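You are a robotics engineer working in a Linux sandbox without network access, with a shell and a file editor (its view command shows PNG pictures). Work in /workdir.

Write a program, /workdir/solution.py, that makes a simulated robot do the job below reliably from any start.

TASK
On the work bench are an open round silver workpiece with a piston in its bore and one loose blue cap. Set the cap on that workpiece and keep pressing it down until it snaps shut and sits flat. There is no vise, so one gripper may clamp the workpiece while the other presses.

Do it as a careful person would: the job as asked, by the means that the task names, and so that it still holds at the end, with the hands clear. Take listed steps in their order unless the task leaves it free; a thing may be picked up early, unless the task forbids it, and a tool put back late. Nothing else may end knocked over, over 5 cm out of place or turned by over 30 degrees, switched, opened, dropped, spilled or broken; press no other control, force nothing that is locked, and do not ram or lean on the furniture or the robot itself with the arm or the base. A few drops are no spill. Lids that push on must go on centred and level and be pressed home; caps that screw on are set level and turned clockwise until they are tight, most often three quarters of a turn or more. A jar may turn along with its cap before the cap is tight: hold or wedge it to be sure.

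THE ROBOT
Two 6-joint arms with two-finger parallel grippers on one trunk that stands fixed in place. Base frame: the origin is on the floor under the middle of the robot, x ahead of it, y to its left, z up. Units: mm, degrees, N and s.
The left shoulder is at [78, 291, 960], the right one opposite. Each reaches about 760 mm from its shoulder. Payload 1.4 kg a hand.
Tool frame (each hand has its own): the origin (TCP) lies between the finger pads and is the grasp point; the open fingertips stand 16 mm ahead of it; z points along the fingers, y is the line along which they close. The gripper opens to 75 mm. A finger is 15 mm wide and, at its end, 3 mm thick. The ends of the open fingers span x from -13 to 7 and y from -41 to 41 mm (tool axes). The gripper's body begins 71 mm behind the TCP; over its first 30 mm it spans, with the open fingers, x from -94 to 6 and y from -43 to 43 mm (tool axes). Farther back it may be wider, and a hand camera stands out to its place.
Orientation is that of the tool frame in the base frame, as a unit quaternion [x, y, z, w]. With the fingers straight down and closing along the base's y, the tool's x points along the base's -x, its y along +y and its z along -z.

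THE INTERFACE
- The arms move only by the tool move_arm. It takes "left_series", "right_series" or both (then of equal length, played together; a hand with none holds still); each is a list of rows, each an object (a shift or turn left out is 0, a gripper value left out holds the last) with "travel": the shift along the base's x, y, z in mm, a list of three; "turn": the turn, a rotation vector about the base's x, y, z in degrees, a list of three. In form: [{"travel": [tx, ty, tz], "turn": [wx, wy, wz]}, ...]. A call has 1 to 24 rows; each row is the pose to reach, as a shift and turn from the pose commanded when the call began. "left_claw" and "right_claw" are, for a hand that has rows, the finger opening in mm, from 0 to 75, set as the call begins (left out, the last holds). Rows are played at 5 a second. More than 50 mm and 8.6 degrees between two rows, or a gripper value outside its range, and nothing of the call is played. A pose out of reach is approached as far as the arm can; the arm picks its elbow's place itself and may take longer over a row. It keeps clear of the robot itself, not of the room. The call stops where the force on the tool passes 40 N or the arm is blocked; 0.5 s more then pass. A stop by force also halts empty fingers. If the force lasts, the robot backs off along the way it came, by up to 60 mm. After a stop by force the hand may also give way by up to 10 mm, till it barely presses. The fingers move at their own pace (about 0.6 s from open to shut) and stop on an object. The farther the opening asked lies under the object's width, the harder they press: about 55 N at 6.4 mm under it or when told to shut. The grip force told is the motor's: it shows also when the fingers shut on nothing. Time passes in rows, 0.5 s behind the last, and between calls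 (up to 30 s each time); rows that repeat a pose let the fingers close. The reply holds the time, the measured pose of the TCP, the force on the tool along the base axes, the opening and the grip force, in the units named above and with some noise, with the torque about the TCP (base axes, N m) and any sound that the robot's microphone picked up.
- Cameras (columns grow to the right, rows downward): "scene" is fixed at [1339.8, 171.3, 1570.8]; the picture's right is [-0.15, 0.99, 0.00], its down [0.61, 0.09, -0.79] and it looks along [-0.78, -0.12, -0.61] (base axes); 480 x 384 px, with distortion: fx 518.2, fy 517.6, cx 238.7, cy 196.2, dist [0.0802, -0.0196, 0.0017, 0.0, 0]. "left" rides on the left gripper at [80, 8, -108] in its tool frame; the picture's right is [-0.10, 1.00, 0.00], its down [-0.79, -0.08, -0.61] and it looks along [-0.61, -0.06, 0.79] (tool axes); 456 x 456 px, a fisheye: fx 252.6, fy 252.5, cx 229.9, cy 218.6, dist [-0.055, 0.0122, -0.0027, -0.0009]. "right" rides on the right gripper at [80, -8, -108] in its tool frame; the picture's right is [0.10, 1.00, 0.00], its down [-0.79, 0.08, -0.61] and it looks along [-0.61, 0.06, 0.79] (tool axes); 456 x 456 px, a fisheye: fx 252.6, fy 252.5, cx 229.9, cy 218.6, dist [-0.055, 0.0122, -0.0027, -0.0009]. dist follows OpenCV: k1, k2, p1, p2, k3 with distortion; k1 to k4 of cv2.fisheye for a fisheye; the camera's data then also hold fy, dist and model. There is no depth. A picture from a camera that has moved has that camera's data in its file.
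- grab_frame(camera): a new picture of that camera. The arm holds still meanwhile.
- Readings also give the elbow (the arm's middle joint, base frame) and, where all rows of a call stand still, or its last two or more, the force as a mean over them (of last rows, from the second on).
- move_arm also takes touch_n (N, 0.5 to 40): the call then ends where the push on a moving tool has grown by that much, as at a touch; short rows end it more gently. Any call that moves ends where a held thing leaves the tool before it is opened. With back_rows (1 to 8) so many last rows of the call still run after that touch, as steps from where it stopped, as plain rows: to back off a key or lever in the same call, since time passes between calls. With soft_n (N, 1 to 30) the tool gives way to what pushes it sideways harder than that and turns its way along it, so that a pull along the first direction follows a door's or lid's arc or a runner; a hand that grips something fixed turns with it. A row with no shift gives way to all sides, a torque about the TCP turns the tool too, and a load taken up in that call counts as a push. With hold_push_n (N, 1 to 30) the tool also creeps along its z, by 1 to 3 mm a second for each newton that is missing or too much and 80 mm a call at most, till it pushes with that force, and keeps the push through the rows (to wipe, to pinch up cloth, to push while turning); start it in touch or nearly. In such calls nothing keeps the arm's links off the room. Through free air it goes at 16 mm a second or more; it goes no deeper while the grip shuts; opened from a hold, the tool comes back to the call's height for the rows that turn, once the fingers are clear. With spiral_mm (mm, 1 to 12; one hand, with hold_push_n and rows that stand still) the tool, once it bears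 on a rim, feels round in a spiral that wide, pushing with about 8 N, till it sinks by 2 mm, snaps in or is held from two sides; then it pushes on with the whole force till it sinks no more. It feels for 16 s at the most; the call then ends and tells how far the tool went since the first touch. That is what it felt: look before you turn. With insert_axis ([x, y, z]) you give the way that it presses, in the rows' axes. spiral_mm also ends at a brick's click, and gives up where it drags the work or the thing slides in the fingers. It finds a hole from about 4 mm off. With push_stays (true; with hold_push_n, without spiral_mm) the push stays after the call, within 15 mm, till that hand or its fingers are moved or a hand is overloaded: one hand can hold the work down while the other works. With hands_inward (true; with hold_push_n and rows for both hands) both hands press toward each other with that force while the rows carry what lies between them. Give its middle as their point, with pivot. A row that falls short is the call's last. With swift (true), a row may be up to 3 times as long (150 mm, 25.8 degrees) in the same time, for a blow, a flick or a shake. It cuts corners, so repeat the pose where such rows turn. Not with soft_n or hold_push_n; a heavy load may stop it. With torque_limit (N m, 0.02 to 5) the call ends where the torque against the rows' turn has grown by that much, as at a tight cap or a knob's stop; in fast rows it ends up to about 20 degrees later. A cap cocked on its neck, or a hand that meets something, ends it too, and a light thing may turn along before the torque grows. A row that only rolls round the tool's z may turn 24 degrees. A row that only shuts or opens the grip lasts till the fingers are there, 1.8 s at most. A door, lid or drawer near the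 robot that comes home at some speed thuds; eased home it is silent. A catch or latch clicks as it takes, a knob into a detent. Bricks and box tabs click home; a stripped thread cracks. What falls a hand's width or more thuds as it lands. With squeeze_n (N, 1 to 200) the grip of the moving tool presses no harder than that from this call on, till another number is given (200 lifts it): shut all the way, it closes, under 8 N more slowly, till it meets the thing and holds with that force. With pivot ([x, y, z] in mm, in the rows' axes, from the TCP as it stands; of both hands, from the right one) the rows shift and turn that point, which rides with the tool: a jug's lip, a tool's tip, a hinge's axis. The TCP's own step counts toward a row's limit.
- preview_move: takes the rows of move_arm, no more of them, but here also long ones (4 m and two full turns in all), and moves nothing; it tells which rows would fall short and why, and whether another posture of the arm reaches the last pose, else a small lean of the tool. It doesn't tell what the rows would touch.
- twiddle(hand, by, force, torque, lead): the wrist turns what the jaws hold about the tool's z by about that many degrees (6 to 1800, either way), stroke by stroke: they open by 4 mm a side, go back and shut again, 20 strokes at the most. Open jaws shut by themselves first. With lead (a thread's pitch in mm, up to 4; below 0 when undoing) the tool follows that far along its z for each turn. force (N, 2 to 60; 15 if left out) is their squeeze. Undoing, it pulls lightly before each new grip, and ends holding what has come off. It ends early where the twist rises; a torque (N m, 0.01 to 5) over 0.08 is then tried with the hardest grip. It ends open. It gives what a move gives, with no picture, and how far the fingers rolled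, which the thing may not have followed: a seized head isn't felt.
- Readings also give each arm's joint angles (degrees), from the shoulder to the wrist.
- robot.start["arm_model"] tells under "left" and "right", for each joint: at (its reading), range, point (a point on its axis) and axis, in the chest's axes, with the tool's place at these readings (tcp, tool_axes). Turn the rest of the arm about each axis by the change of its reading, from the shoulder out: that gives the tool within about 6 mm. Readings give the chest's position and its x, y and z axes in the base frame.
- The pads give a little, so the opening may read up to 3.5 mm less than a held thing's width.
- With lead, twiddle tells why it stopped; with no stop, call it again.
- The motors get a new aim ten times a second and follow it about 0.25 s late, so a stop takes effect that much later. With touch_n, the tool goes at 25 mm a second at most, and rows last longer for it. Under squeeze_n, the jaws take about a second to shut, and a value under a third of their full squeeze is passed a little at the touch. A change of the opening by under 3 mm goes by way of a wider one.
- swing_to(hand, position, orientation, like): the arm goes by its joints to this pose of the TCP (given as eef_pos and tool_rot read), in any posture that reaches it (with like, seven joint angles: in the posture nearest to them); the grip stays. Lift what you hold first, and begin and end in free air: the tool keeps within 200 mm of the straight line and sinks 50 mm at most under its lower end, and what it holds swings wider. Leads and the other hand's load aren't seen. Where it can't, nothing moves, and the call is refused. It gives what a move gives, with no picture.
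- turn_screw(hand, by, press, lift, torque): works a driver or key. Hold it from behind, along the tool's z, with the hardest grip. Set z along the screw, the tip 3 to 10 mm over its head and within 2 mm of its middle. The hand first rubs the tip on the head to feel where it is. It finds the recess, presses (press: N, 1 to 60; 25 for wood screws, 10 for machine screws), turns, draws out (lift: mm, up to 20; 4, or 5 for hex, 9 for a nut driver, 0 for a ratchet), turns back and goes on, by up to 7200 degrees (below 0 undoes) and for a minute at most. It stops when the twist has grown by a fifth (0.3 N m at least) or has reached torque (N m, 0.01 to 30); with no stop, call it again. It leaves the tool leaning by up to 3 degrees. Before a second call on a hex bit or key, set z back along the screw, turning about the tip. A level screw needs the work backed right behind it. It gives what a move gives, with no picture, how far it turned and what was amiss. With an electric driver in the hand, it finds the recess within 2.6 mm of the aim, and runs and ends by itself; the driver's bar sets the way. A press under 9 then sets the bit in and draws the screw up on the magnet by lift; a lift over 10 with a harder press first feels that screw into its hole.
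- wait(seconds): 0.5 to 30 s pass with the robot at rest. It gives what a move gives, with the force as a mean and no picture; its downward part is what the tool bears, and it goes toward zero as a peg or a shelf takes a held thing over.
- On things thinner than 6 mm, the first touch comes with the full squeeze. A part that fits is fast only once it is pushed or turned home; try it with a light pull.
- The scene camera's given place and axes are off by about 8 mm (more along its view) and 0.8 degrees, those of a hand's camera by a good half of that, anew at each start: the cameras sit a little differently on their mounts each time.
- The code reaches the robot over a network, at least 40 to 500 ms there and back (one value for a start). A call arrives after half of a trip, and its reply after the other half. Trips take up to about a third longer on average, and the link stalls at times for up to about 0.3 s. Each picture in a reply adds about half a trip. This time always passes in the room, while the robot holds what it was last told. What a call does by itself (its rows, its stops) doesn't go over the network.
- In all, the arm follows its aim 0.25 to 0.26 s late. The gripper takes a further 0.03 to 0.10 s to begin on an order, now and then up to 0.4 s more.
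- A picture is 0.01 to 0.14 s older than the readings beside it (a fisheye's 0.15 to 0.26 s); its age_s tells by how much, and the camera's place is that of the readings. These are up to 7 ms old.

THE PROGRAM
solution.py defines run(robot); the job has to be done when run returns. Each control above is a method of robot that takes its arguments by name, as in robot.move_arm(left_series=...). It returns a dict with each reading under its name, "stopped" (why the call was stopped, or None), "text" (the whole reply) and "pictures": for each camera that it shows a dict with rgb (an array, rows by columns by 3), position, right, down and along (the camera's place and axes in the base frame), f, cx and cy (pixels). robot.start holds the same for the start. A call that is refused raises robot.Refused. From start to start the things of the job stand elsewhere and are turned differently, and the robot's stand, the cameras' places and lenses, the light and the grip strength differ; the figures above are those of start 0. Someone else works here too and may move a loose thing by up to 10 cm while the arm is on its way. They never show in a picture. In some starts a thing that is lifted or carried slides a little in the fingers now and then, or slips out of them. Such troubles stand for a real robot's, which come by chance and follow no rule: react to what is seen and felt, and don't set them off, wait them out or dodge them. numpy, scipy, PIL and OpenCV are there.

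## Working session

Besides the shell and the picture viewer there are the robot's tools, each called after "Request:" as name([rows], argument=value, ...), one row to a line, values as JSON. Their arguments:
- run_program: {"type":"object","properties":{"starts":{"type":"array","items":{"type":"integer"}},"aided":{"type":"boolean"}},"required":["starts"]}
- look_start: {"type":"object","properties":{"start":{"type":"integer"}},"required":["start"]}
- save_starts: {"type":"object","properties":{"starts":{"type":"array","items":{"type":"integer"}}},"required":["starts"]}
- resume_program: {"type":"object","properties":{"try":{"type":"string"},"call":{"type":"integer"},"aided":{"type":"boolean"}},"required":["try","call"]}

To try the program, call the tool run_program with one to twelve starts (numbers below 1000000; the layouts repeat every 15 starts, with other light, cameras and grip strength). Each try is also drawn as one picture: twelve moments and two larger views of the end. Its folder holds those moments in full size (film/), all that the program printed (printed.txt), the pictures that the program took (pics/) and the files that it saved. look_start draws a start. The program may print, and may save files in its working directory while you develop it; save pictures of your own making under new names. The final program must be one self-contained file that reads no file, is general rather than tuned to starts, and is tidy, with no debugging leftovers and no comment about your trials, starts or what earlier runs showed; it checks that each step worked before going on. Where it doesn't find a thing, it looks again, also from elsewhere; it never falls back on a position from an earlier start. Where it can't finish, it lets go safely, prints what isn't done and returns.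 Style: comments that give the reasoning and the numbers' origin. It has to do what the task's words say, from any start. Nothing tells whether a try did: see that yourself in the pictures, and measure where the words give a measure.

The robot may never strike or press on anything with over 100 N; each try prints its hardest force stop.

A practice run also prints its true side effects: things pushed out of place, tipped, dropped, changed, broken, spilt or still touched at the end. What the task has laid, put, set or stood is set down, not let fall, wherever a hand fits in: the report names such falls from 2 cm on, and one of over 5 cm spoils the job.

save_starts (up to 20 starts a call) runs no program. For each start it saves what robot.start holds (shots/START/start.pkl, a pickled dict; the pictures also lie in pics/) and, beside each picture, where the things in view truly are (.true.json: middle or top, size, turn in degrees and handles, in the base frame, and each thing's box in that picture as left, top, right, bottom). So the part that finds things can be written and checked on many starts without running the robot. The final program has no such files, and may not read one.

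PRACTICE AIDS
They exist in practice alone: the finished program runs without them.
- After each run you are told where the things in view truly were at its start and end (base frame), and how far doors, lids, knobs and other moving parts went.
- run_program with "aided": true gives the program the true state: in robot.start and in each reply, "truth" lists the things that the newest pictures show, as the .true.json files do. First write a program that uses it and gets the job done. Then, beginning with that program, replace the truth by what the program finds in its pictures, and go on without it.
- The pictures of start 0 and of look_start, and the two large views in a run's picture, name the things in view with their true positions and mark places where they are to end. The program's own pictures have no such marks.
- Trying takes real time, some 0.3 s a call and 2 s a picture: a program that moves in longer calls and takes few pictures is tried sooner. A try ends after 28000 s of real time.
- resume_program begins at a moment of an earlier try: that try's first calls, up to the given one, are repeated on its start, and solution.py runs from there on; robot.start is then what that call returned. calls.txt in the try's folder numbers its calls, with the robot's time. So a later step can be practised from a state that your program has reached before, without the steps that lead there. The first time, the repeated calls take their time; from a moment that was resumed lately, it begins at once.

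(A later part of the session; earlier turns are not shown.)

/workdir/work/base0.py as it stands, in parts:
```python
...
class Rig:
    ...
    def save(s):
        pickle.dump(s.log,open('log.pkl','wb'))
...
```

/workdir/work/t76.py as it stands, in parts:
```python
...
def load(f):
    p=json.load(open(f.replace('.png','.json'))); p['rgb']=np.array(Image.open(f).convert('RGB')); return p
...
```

View /workdir/work/a.png

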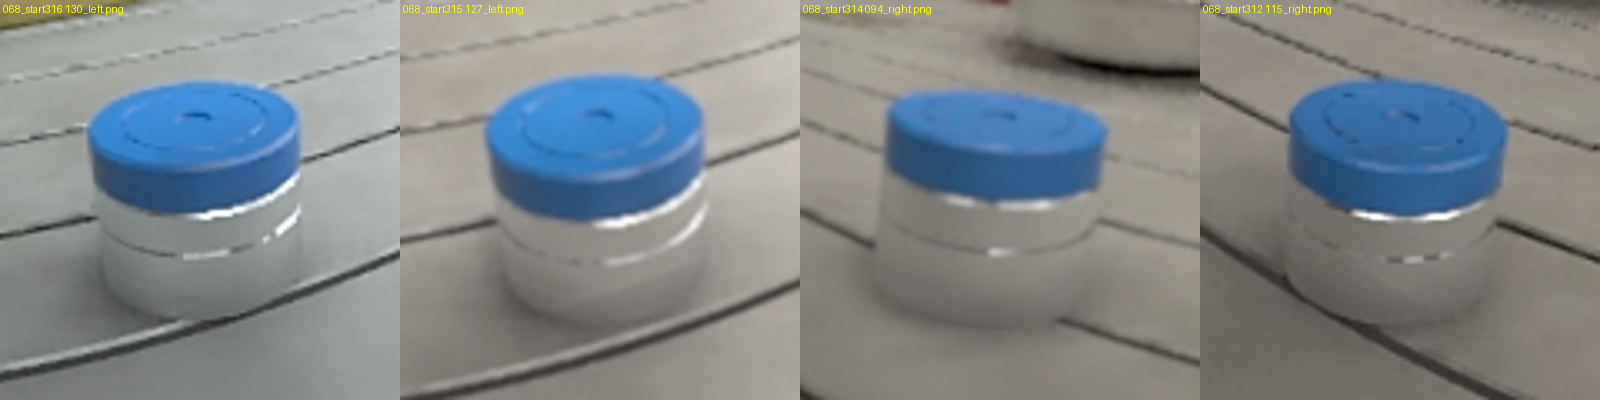

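View /workdir/runs/068_start316/film.png

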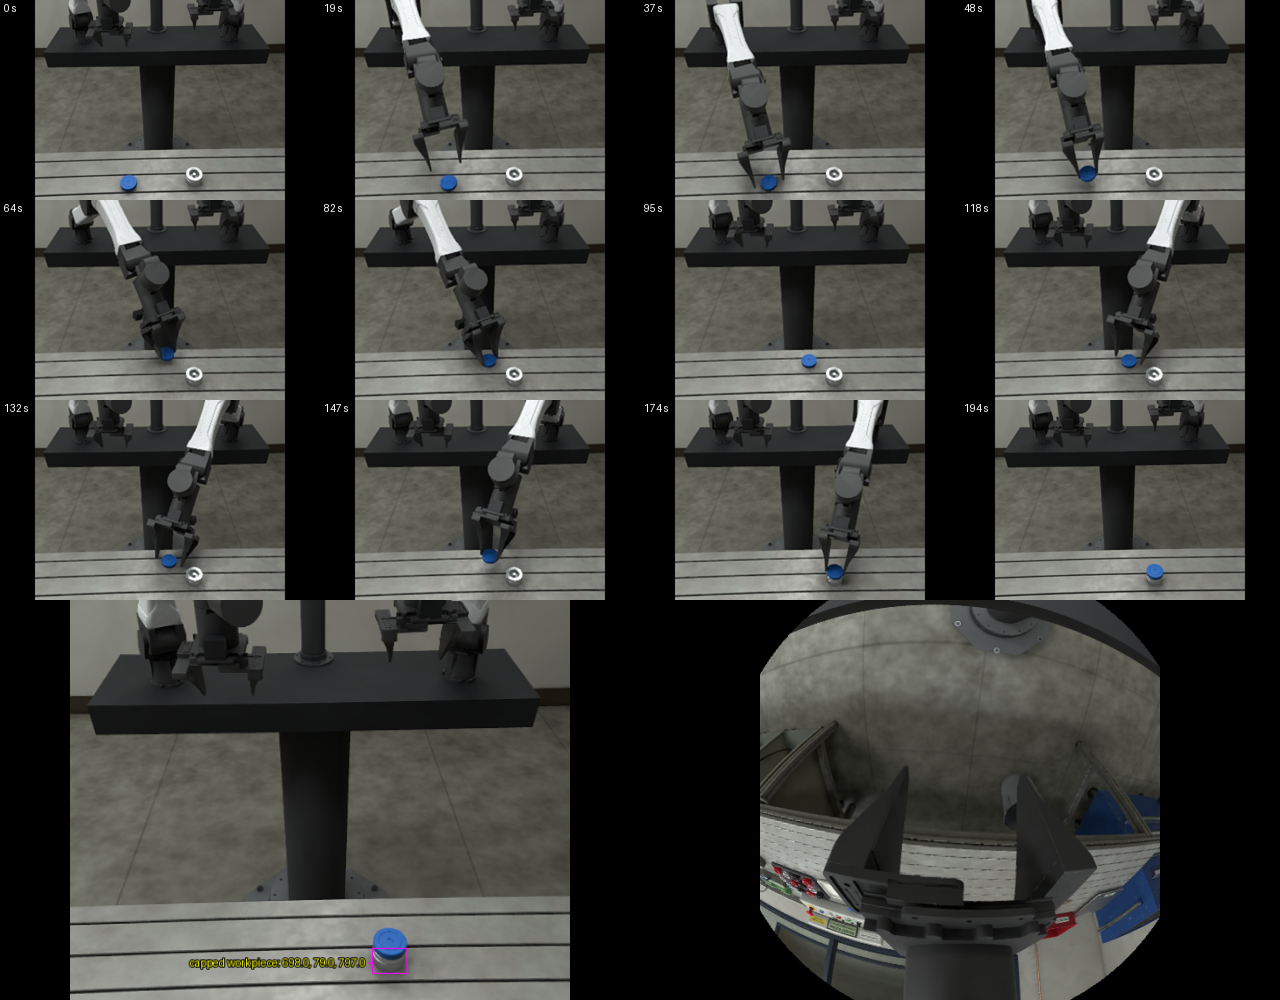

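View /workdir/runs/068_start314/film.png

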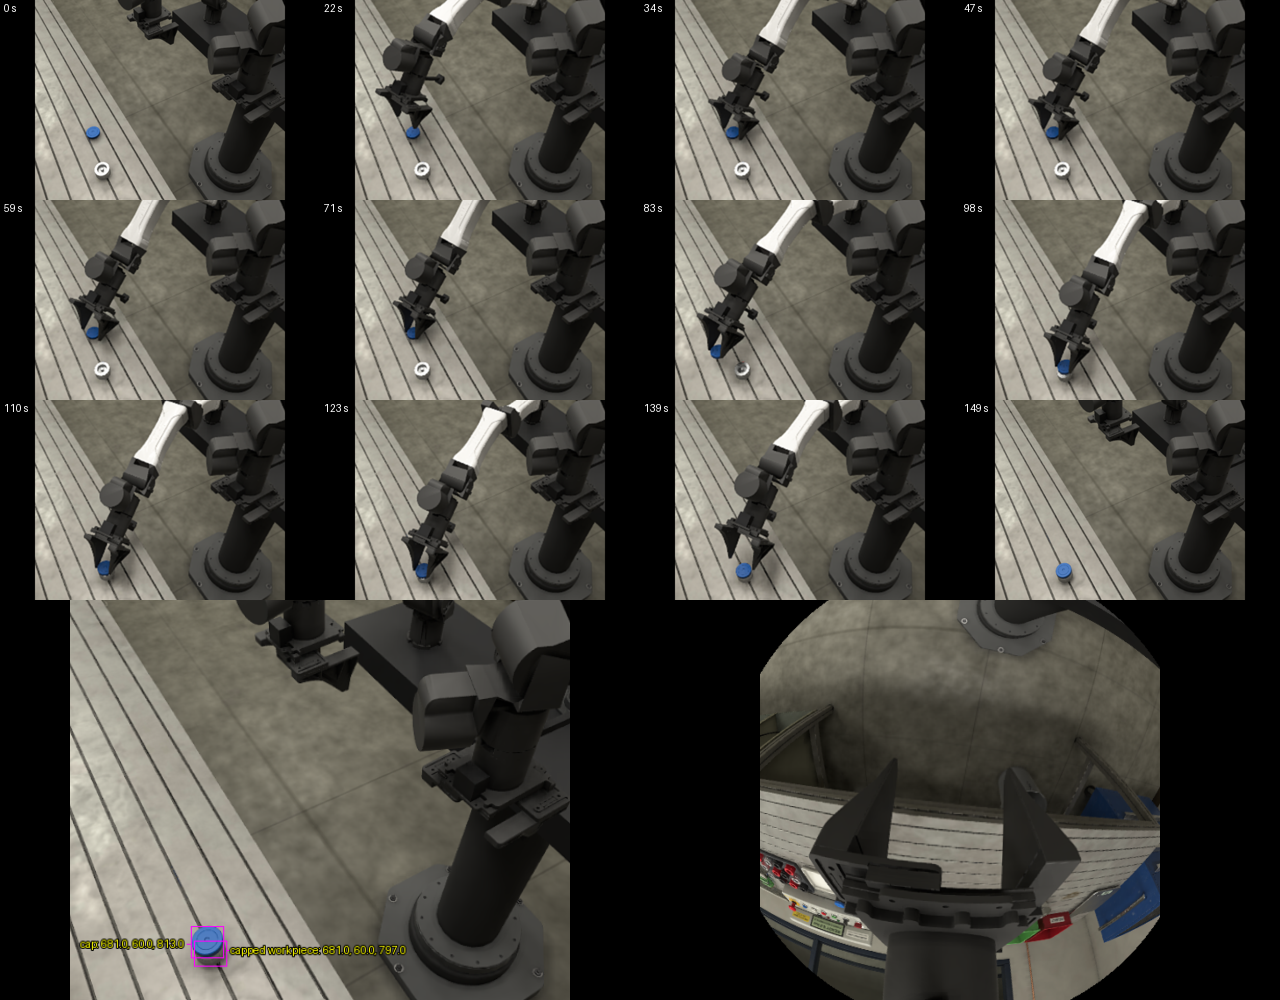

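```bash
cd /workdir && cat > work/t77.py <<'E'
import sys, glob, os, numpy as np
from PIL import Image, ImageDraw
d=sys.argv[1]; a,b=int(sys.argv[2]),int(sys.argv[3])
fs=[f for f in sorted(glob.glob(d+'/pics/*.png')) if 'scene' not in f][a:b]
cols=5; s=320
W=Image.new('RGB',(cols*s,s*((len(fs)+cols-1)//cols)))
for k,f in enumerate(fs):
    x=np.array(Image.open(f).convert('RGB')).astype(float)
    im=Image.fromarray((255*(x/255)**.7).astype(np.uint8)).crop((130,70,330,270)).resize((s,s),Image.BICUBIC).rotate(180)
    ImageDraw.Draw(im).text((3,3),os.path.basename(f),fill='yellow'); W.paste(im,((k%cols)*s,(k//cols)*s))
W.save(sys.argv[4] if len(sys.argv)>4 else 'work/a.png')
E
grep -n -B5 -A2 swing_to runs/068_start313/calls.txt; python work/t77.py runs/068_start313 4 30 work/a.png; python work/t77.py runs/068_start314 4 30 work/b.png
```

```text
27-27 54.7 s move_arm
28-28 54.9 s grab_frame
29-29 56.4 s move_arm
30-30 58.5 s move_arm
31-31 62.2 s move_arm
32:32 63.1 s swing_to
33-33 67.2 s move_arm
34-34 70.8 s move_arm
```

View /workdir/work/a.png

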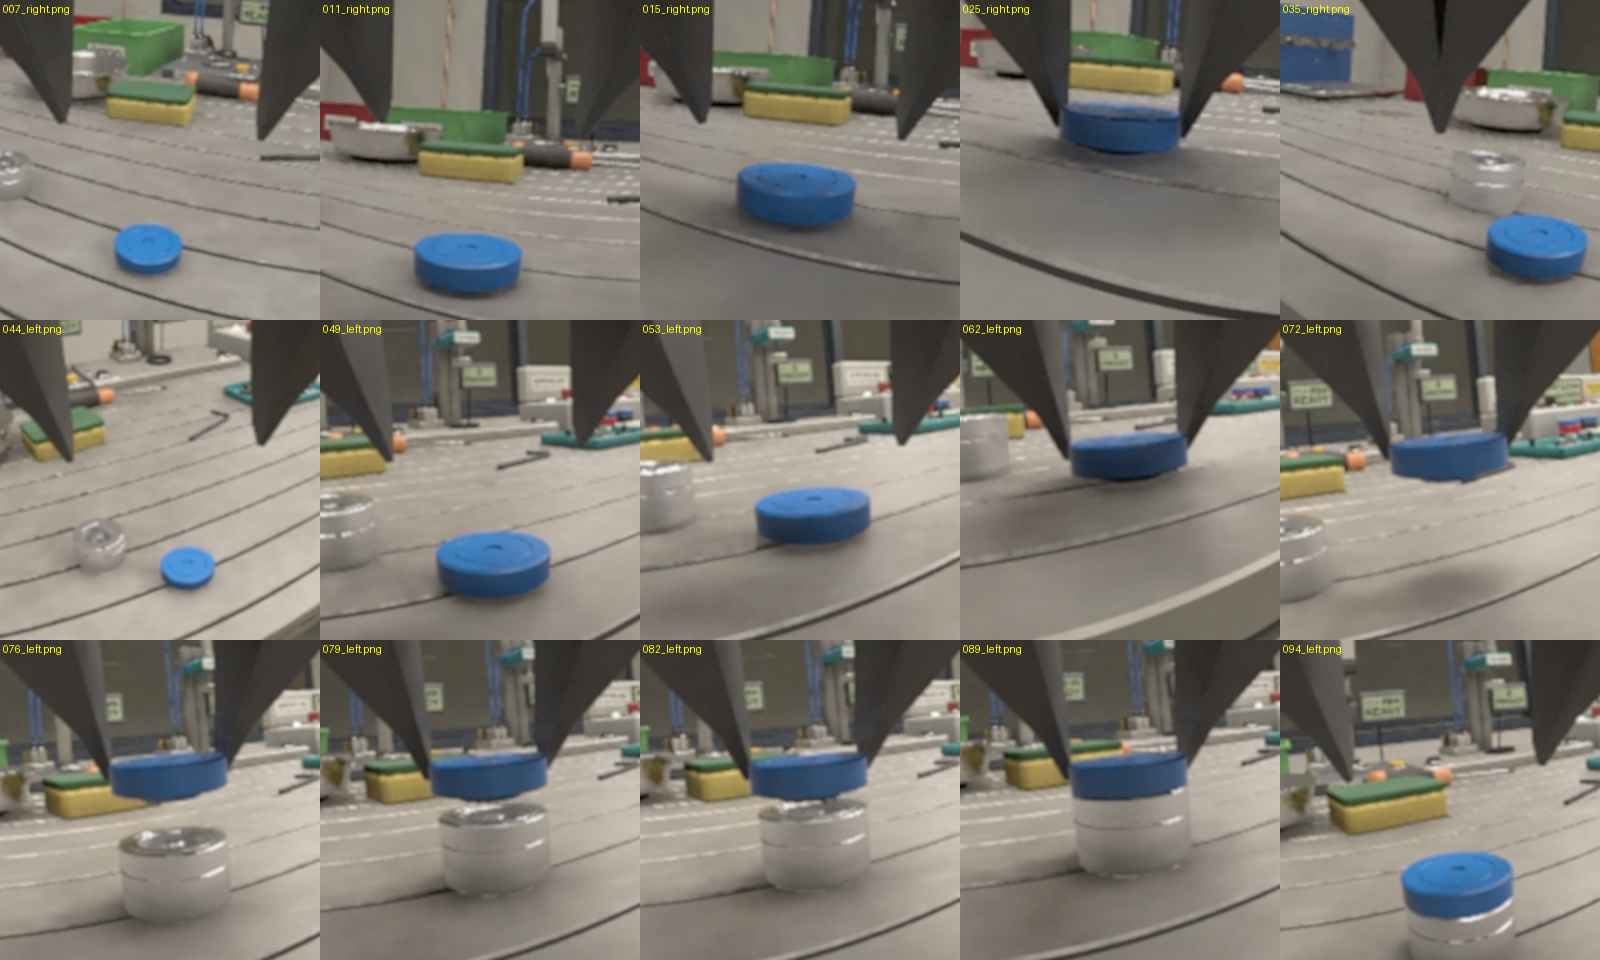

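View /workdir/work/b.png

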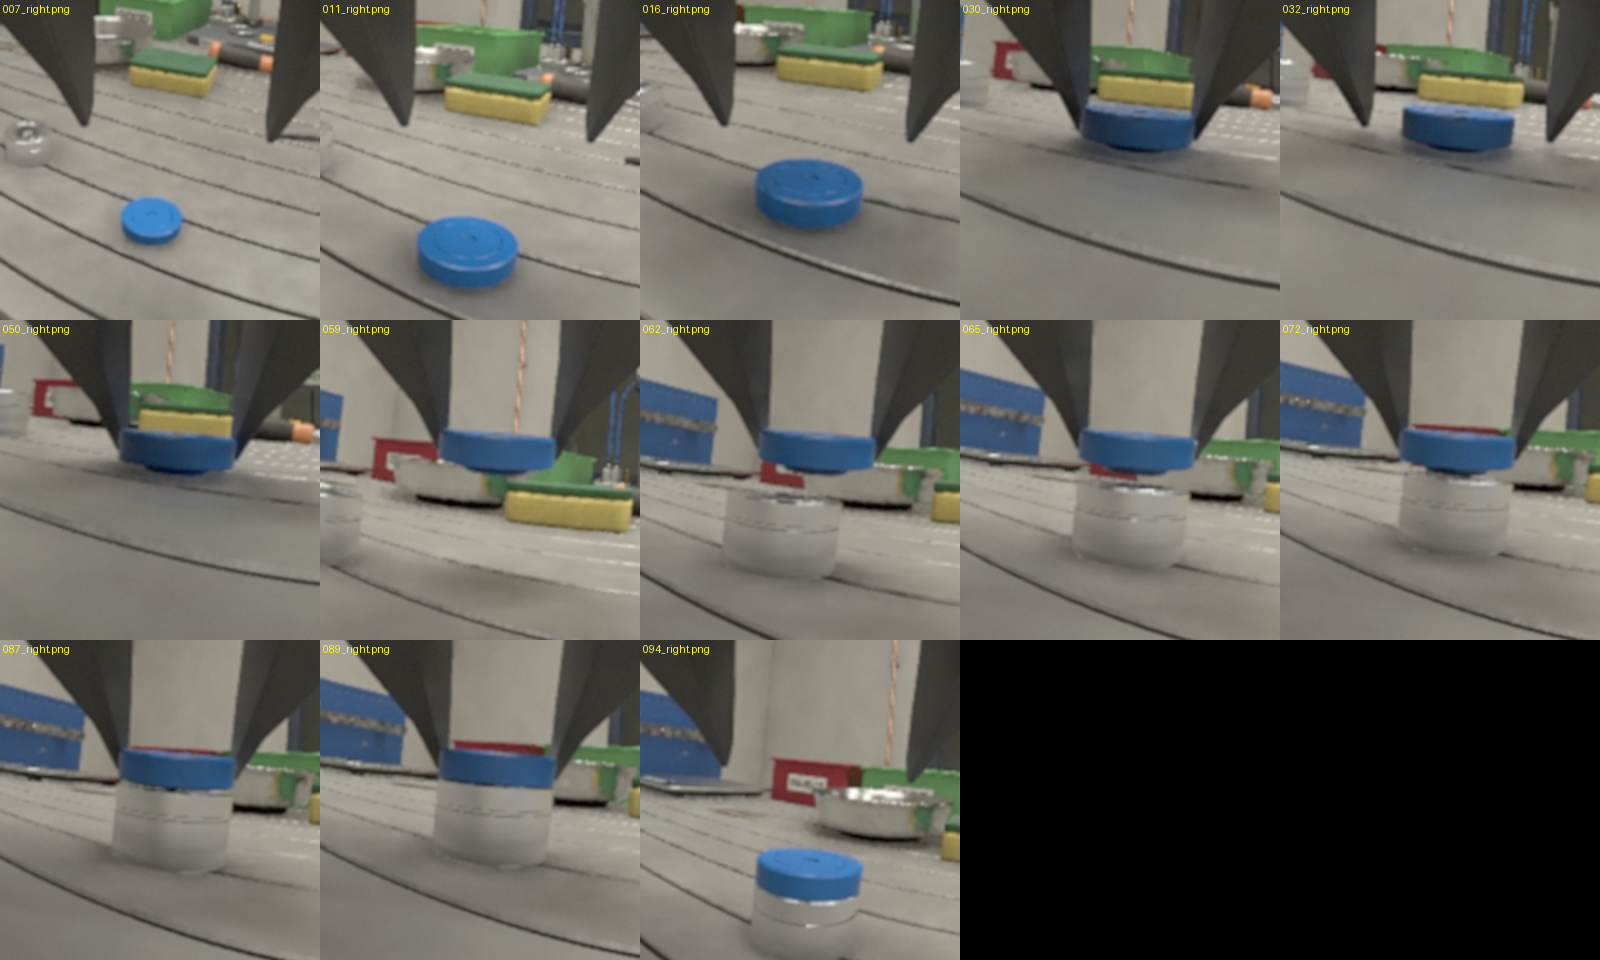

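Request:
run_program(starts=[4324,4325,4326,4327,4328,4329,4330,4331,4332,4333,4334,4335])

```text
start 4324: the program ran to its end; ended at 128 s after 69 calls; force stops 0; side effects: none; picture: runs/069_start4324/film.png
truly, at the start (base frame, mm): capped workpiece middle [556.0, 50.0, 797.0], turned -90.0 degrees; fitted piston middle [556.0, 50.0, 800.0], turned -170.0 degrees; cap middle [610.0, -80.0, 791.0], turned -90.0 degrees
truly, at the end (base frame, mm): capped workpiece middle [554.0, 49.0, 797.0], turned -90.0 degrees; cap middle [554.0, 49.0, 813.0], turned -77.0 degrees; fitted piston middle [554.0, 49.0, 800.0], turned -168.0 degrees
truly, parts that move: kitchen scale tare button slides from 0 (shut) to 2 (open) mm: -0 at the start, -0 to -0 on the way, -0 at the end
Done: the cap has snapped shut and sits flat.

start 4325: the program ran to its end; ended at 129 s after 62 calls; force stops 0; side effects: none; picture: runs/069_start4325/film.png
truly, at the start (base frame, mm): capped workpiece middle [672.0, 0.0, 797.0], turned -90.0 degrees; cap middle [660.0, -130.0, 791.0], turned -90.0 degrees; fitted piston middle [672.0, 0.0, 800.0], turned -170.0 degrees
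truly, at the end (base frame, mm): capped workpiece middle [670.0, -1.0, 797.0], turned -90.0 degrees; cap middle [670.0, -1.0, 813.0], turned -78.0 degrees
Done: the cap has snapped shut and sits flat.

start 4326: the program ran to its end; ended at 168 s after 83 calls; force stops 0; side effects: none; picture: runs/069_start4326/film.png
truly, at the start (base frame, mm): capped workpiece middle [566.0, 50.0, 797.0], turned -90.0 degrees; fitted piston middle [566.0, 50.0, 800.0], turned -170.0 degrees; cap middle [610.0, -80.0, 791.0], turned -90.0 degrees
truly, at the end (base frame, mm): capped workpiece middle [569.0, 53.0, 797.0], turned -89.0 degrees; cap middle [569.0, 53.0, 813.0], turned -78.0 degrees; fitted piston middle [569.0, 53.0, 800.0], turned -166.0 degrees
truly, parts that move: kitchen scale tare button slides from 0 (shut) to 2 (open) mm: -0 at the start, -0 to -0 on the way, -0 at the end
Done: the cap has snapped shut and sits flat.

start 4327: the program ran to its end; ended at 118 s after 58 calls; force stops 0; side effects: none; picture: runs/069_start4327/film.png
truly, at the start (base frame, mm): capped workpiece middle [621.0, 50.0, 797.0], turned -90.0 degrees; fitted piston middle [621.0, 50.0, 800.0], turned -170.0 degrees; cap middle [660.0, -80.0, 791.0], turned -90.0 degrees
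truly, at the end (base frame, mm): capped workpiece middle [619.0, 48.0, 797.0], turned -90.0 degrees; cap middle [619.0, 48.0, 813.0], turned -78.0 degrees; fitted piston middle [619.0, 48.0, 800.0], turned -168.0 degrees
truly, parts that move: kitchen scale tare button slides from 0 (shut) to 2 (open) mm: -0 at the start, -0 to -0 on the way, -0 at the end
Done: the cap has snapped shut and sits flat.

start 4328: the program ran to its end; ended at 130 s after 62 calls; force stops 0; side effects: none; picture: runs/069_start4328/film.png
truly, at the start (base frame, mm): capped workpiece middle [603.0, 50.0, 797.0], turned -90.0 degrees; fitted piston middle [603.0, 50.0, 800.0], turned -170.0 degrees; cap middle [660.0, -80.0, 791.0], turned -90.0 degrees
truly, at the end (base frame, mm): capped workpiece middle [602.0, 50.0, 797.0], turned -91.0 degrees; cap middle [602.0, 50.0, 813.0], turned -78.0 degrees; fitted piston middle [602.0, 50.0, 800.0], turned -170.0 degrees
truly, parts that move: kitchen scale tare button slides from 0 (shut) to 2 (open) mm: -0 at the start, -0 to -0 on the way, -0 at the end
Done: the cap has snapped shut and sits flat.

start 4329: the program ran to its end; ended at 117 s after 70 calls; force stops 0; side effects: none; picture: runs/069_start4329/film.png
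truly, at the start (base frame, mm): capped workpiece middle [617.0, 0.0, 797.0], turned -90.0 degrees; cap middle [660.0, -130.0, 791.0], turned -90.0 degrees; fitted piston middle [617.0, 0.0, 800.0], turned -170.0 degrees
truly, at the end (base frame, mm): capped workpiece middle [615.0, -1.0, 797.0], turned -90.0 degrees; cap middle [615.0, -1.0, 813.0], turned -76.0 degrees; fitted piston middle [616.0, -1.0, 800.0], turned -167.0 degrees
truly, parts that move: kitchen scale tare button slides from 0 (shut) to 2 (open) mm: -0 at the start, -0 to -0 on the way, -0 at the end
Done: the cap has snapped shut and sits flat.

start 4330: the program ran to its end; ended at 249 s after 137 calls; force stops 0; side effects: none; picture: runs/069_start4330/film.png
truly, at the start (base frame, mm): capped workpiece middle [723.0, 0.0, 797.0], turned -90.0 degrees; fitted piston middle [723.0, 0.0, 800.0], turned -170.0 degrees
truly, at the end (base frame, mm): capped workpiece middle [713.0, -1.0, 797.0], turned -90.0 degrees; cap middle [713.0, -1.0, 813.0], turned -79.0 degrees
truly, parts that move: kitchen scale tare button slides from 0 (shut) to 2 (open) mm: -0 at the start, -0 to -0 on the way, -0 at the end
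Done: the cap has snapped shut and sits flat.

start 4331: the program ran to its end; ended at 215 s after 116 calls; force stops 0; side effects: none; picture: runs/069_start4331/film.png
truly, at the start (base frame, mm): capped workpiece middle [700.0, 92.0, 797.0], turned -90.0 degrees; fitted piston middle [700.0, 92.0, 800.0], turned -170.0 degrees
truly, at the end (base frame, mm): capped workpiece middle [702.0, 93.0, 797.0], turned -90.0 degrees; cap middle [702.0, 93.0, 813.0], turned -73.0 degrees
truly, parts that move: kitchen scale tare button slides from 0 (shut) to 2 (open) mm: -0 at the start, -0 to -0 on the way, -0 at the end
Done: the cap has snapped shut and sits flat.

start 4332: the program ran to its end; ended at 118 s after 69 calls; force stops 0; side effects: none; picture: runs/069_start4332/film.png
truly, at the start (base frame, mm): capped workpiece middle [600.0, 89.0, 797.0], turned -90.0 degrees; fitted piston middle [600.0, 89.0, 800.0], turned -170.0 degrees; cap middle [610.0, -80.0, 791.0], turned -90.0 degrees
truly, at the end (base frame, mm): capped workpiece middle [597.0, 87.0, 797.0], turned -90.0 degrees; cap middle [597.0, 87.0, 813.0], turned -76.0 degrees; fitted piston middle [597.0, 87.0, 800.0], turned -167.0 degrees
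truly, parts that move: kitchen scale tare button slides from 0 (shut) to 2 (open) mm: -0 at the start, -0 to -0 on the way, -0 at the end
Done: the cap has snapped shut and sits flat.

start 4333: the program ran to its end; ended at 169 s after 85 calls; force stops 0; side effects: none; picture: runs/069_start4333/film.png
truly, at the start (base frame, mm): capped workpiece middle [683.0, 50.0, 797.0], turned -90.0 degrees; cap middle [660.0, -80.0, 791.0], turned -90.0 degrees; fitted piston middle [683.0, 50.0, 800.0], turned -170.0 degrees
truly, at the end (base frame, mm): capped workpiece middle [687.0, 49.0, 797.0], turned -91.0 degrees; cap middle [687.0, 49.0, 813.0], turned -95.0 degrees
Done: the cap has snapped shut and sits flat.

start 4334: the program ran to its end; ended at 132 s after 59 calls; force stops 0; side effects: none; picture: runs/069_start4334/film.png
truly, at the start (base frame, mm): capped workpiece middle [683.0, 50.0, 797.0], turned -90.0 degrees; cap middle [660.0, -80.0, 791.0], turned -90.0 degrees; fitted piston middle [683.0, 50.0, 800.0], turned -170.0 degrees
truly, at the end (base frame, mm): capped workpiece middle [682.0, 51.0, 797.0], turned -89.0 degrees; cap middle [682.0, 51.0, 813.0], turned -80.0 degrees
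truly, parts that move: kitchen scale tare button slides from 0 (shut) to 2 (open) mm: -0 at the start, -0 to -0 on the way, -0 at the end; measure button slides from 0 (shut) to 4 (open) mm: -0 at the start, -0 to -0 on the way, -0 at the end
Done: the cap has snapped shut and sits flat.

start 4335: the program ran to its end; ended at 216 s after 121 calls; force stops 0; side effects: none; picture: runs/069_start4335/film.png
truly, at the start (base frame, mm): capped workpiece middle [656.0, 100.0, 797.0], turned -90.0 degrees; fitted piston middle [656.0, 100.0, 800.0], turned -170.0 degrees; cap middle [710.0, -30.0, 791.0], turned -90.0 degrees
truly, at the end (base frame, mm): capped workpiece middle [661.0, 99.0, 797.0], turned -90.0 degrees; cap middle [661.0, 99.0, 813.0], turned -77.0 degrees
Done: the cap has snapped shut and sits flat.
```

```bash
cd /workdir; grep -c swing_to runs/069_*/calls.txt; python work/t77.py runs/069_start4330 4 34 work/a.png
```

```text
runs/069_start4324/calls.txt:0
runs/069_start4325/calls.txt:0
runs/069_start4326/calls.txt:0
runs/069_start4327/calls.txt:0
runs/069_start4328/calls.txt:0
runs/069_start4329/calls.txt:0
runs/069_start4330/calls.txt:2
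runs/069_start4331/calls.txt:0
runs/069_start4332/calls.txt:0
runs/069_start4333/calls.txt:1
runs/069_start4334/calls.txt:0
runs/069_start4335/calls.txt:0
```

View /workdir/work/a.png

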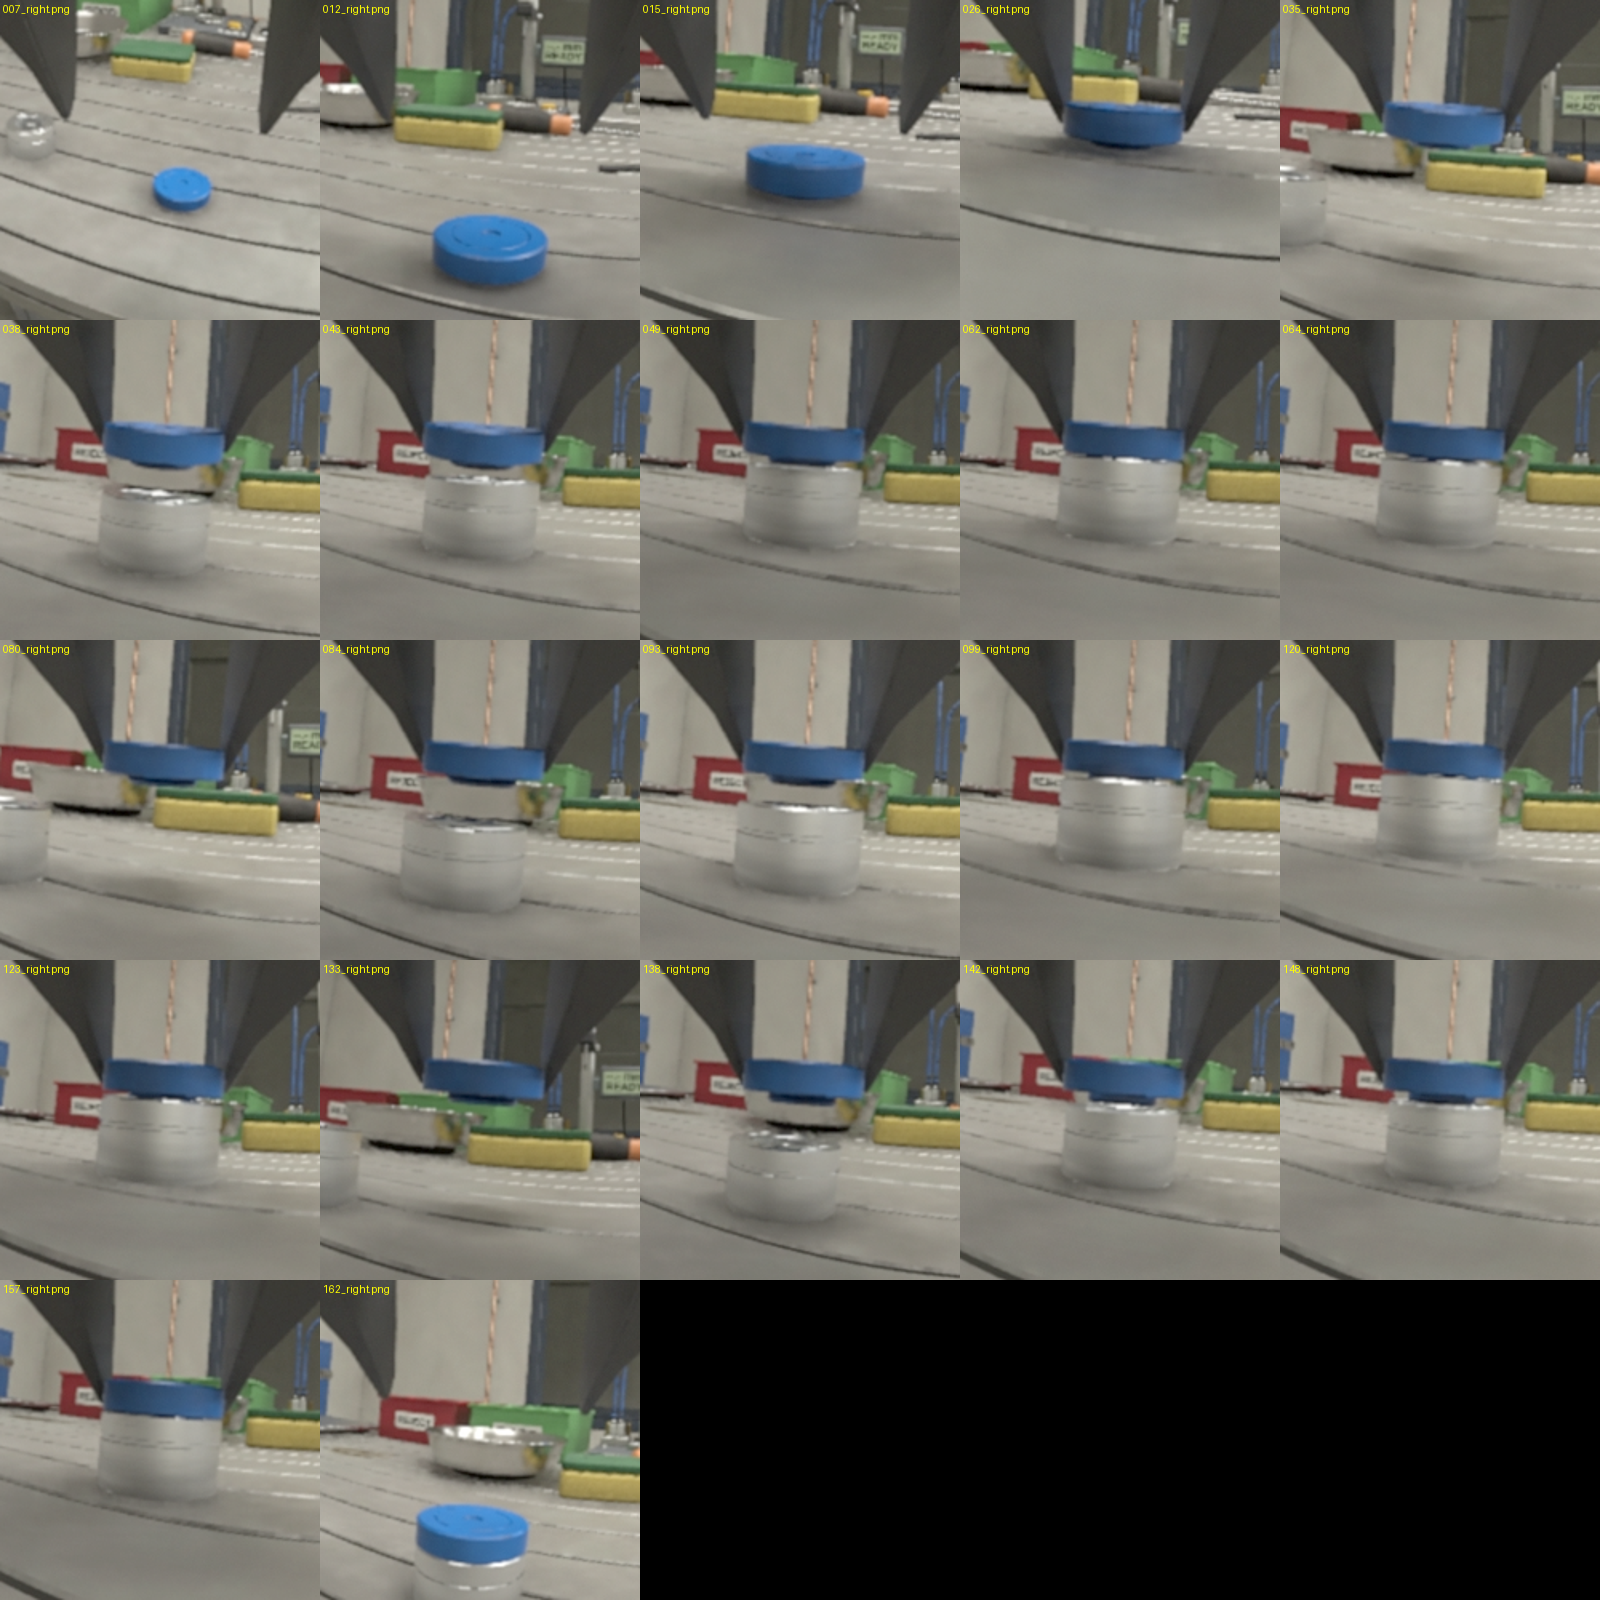

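```bash
cd /workdir && grep -n -B5 -A2 swing_to runs/069_start4333/calls.txt; python work/t77.py runs/069_start4333 4 34 work/a.png
```

```text
25-25 52.2 s move_arm
26-26 52.4 s grab_frame
27-27 54.0 s move_arm
28-28 56.2 s move_arm
29-29 59.9 s move_arm
30:30 60.8 s swing_to
31-31 65.0 s move_arm
32-32 68.7 s move_arm
```

View /workdir/work/a.png

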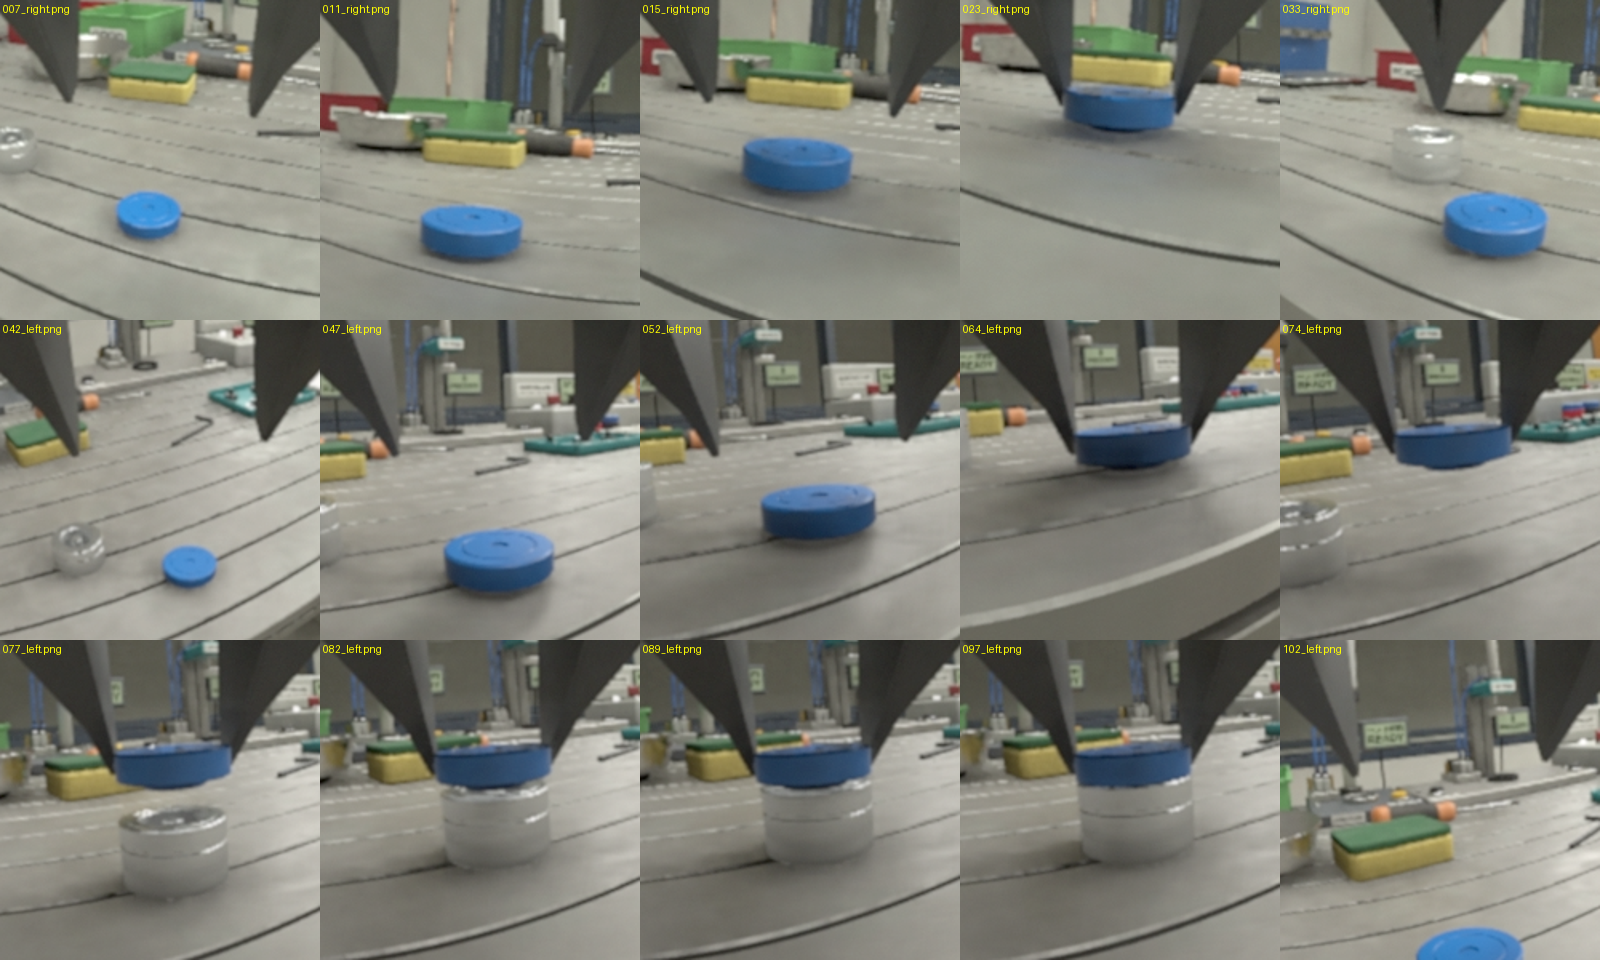

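View /workdir/runs/069_start4333/film.png

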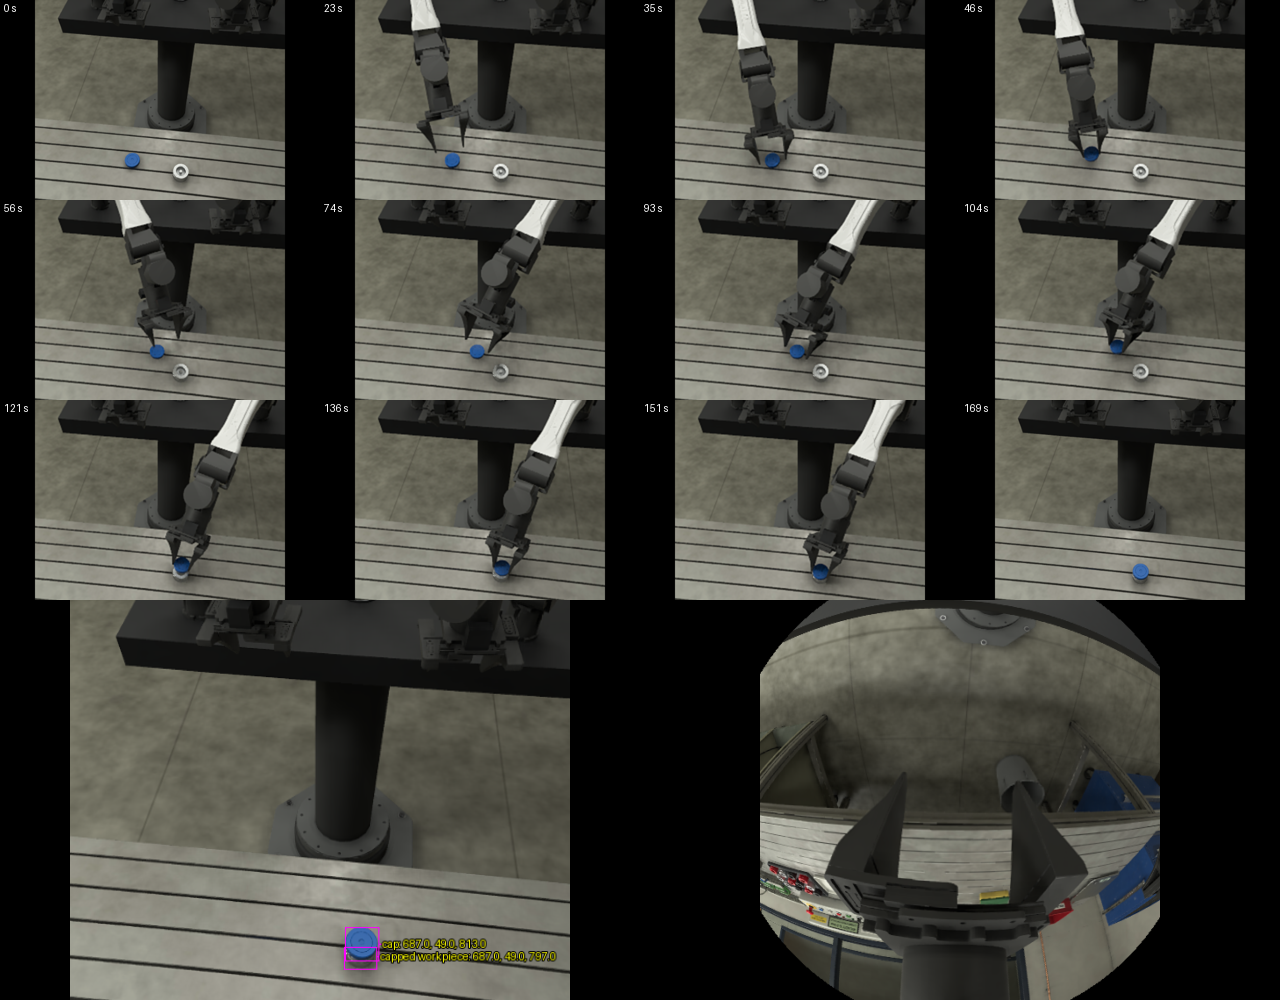

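```bash
cd /workdir && sed -n 17,30p runs/069_start4333/calls.txt; echo; sed -n 19,32p runs/068_start313/calls.txt; for f in runs/069_start4333/pics/0{23,33}_right.json runs/068_start313/pics/0{25,35}_right.json; do echo $f; python -c "
import json,sys;p=json.load(open('$f'));print(p['position'],p['along'])"; done; grep -v '^  t' runs/066_start13/dbg.txt | head -30 | cut -c1-160
```

```text
17 35.9 s move_arm
18 38.4 s move_arm
19 38.6 s grab_frame
20 40.4 s move_arm
21 43.9 s move_arm
22 45.7 s move_arm
23 47.4 s move_arm
24 50.9 s move_arm
25 52.2 s move_arm
26 52.4 s grab_frame
27 54.0 s move_arm
28 56.2 s move_arm
29 59.9 s move_arm
30 60.8 s swing_to

19 39.3 s move_arm
20 39.4 s grab_frame
21 41.2 s move_arm
22 44.7 s move_arm
23 46.4 s move_arm
24 48.1 s move_arm
25 49.3 s move_arm
26 53.5 s move_arm
27 54.7 s move_arm
28 54.9 s grab_frame
29 56.4 s move_arm
30 58.5 s move_arm
31 62.2 s move_arm
32 63.1 s swing_to
runs/069_start4333/pics/023_right.json
[541.6, -137.0, 813.5] [0.9127, 0.3866, -0.1326]
runs/069_start4333/pics/033_right.json
[508.3, -73.3, 858.6] [0.8461, 0.5143, -0.1398]
runs/068_start313/pics/025_right.json
[539.8, -136.7, 811.8] [0.9109, 0.3907, -0.1323]
runs/068_start313/pics/035_right.json
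[497.4, -51.5, 858.9] [0.8222, 0.5538, -0.1316]
[pic 0] mount right [0.6 0.5 1.3] 0.98
[pic 1] mount left [ 4.4  2.5 12.6] 0.98
survey [660.  -88.1 768.5] [(array([685.6,  52.4, 766. ]), 0.68), (array([729.7,  14.1, 754.8]), 0.7)]
[pic 2] cap [662.6 -85.4 779.1] [2.8 2.6] 1.00 skew [0. 0. 0.] TRUE [ -65.3 -114.8  -25. ] tilt 0 W [683.  50.]
work [683.7  49.  782. ] 0.63 (array([683.7,  49. , 782. ]), '0.63')
lean least 36.0 wanted 57.0 to place 57.0
[pic 3] cap [670.  -84.  780.1] [2.4 2.7] 1.00 skew [0. 0. 0.] TRUE [ -65.1 -114.9  -25. ] tilt 0 W [683.  50.]
work [693.4  50.5 792. ] 0.54 (array([693.5,  50.5, 792. ]), '0.54')
lean least 43.5 wanted 48.5 to place 65.0
[pic 4] cap [671.8 -80.7 783.4] [0.4 0.1] 1.00 skew [-1.1 -3.2  1.4] TRUE [ -65.5 -114.6  -25. ] tilt 0 W [683.  50.]
lean least 44.0 wanted 49.5 to place 65.5
grip miss [-0.9 -0.2 -1.2]
sag [-1.9 -0.4 -1.5]
[pic 5] held [-2.1  0.1 12.9] [-0.2 -0.2] 0.97 depth 8.2
spot [608.   71.4 770.4]
[pic 6] held [-0.9 -0.  11.2] [ 1.1 -0.3] 0.91 depth 8.4
work [695.4  48.7 796.2] 0.58 (array([695.4,  48.7, 796.2]), '0.58')
respot [608.   71.4 771.2]
[pic 7] cap [606.3  78.1 791.5] [-1.3 -1.9] 1.00 skew [0. 0. 0.] TRUE [-86.5  -4.9 -25. ] tilt 0 W [683.  50.]
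work [692.3  42.8 798.2] 0.68 
lean least 25.5 wanted 52.0 to place 52.0
[pic 8] cap [608.7  79.7 793.7] [-1.4 -2. ] 1.00 skew [0. 0. 0.] TRUE [-86.5  -4.6 -25. ] tilt 0 W [683.  50.]
work [687.2  47.2 804.6] 0.58 (array([687.3,  47.1, 804.5]), '0.58')
lean least 25.0 wanted 51.5 to place 51.5
[pic 9] cap [607.1  74.7 794.1] [-0.1 -0.2] 1.00 skew [ 1.5  0.5 -1.9] TRUE [-86.5  -5.4 -25. ] tilt 0 W [683.  50.]
lean least 25.5 wanted 51.5 to place 51.5
grip miss [-0.2  0.2 -0. ]
sag [-0.2  0.2  0.1]
[pic 10] held [ 0.1 -0.4 12.9] [ 0.5 -0.3] 0.98 depth 6.6
[pic 11] held [ 1.  -0.3 11.2] [ 0.2 -0.3] 0.98 depth 6.9
```

```bash
cd /workdir && cat > work/t78.py <<'E'
import sys, glob, os, numpy as np
from PIL import Image, ImageDraw
ds=sys.argv[2:]; s=160; cols=12
rows=[]
for d in ds:
    fs=[f for f in sorted(glob.glob(d+'/pics/*.png')) if 'scene' not in f][4:]
    for i in range(0,len(fs),cols): rows.append((d,fs[i:i+cols]))
W=Image.new('RGB',(cols*s,s*len(rows)))
for r,(d,fs) in enumerate(rows):
    for k,f in enumerate(fs):
        x=np.array(Image.open(f).convert('RGB')).astype(float)
        im=Image.fromarray((255*(x/255)**.7).astype(np.uint8)).crop((130,70,330,270)).resize((s,s),Image.BICUBIC).rotate(180)
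        ImageDraw.Draw(im).text((3,3),d.split('start')[1]+' '+os.path.basename(f)[:5],fill='yellow'); W.paste(im,(k*s,r*s))
W.save(sys.argv[1])
E
python work/t78.py work/a.png runs/067_start301 runs/067_start303 runs/068_start312 runs/068_start315; python work/t78.py work/b.png runs/069_start4326 runs/069_start4331 runs/069_start4335 runs/067_start311; cmp solution.py runs/069_start4335/solution.py && cmp solution.py runs/067_start300/solution.py && echo same
```

```text
same
```

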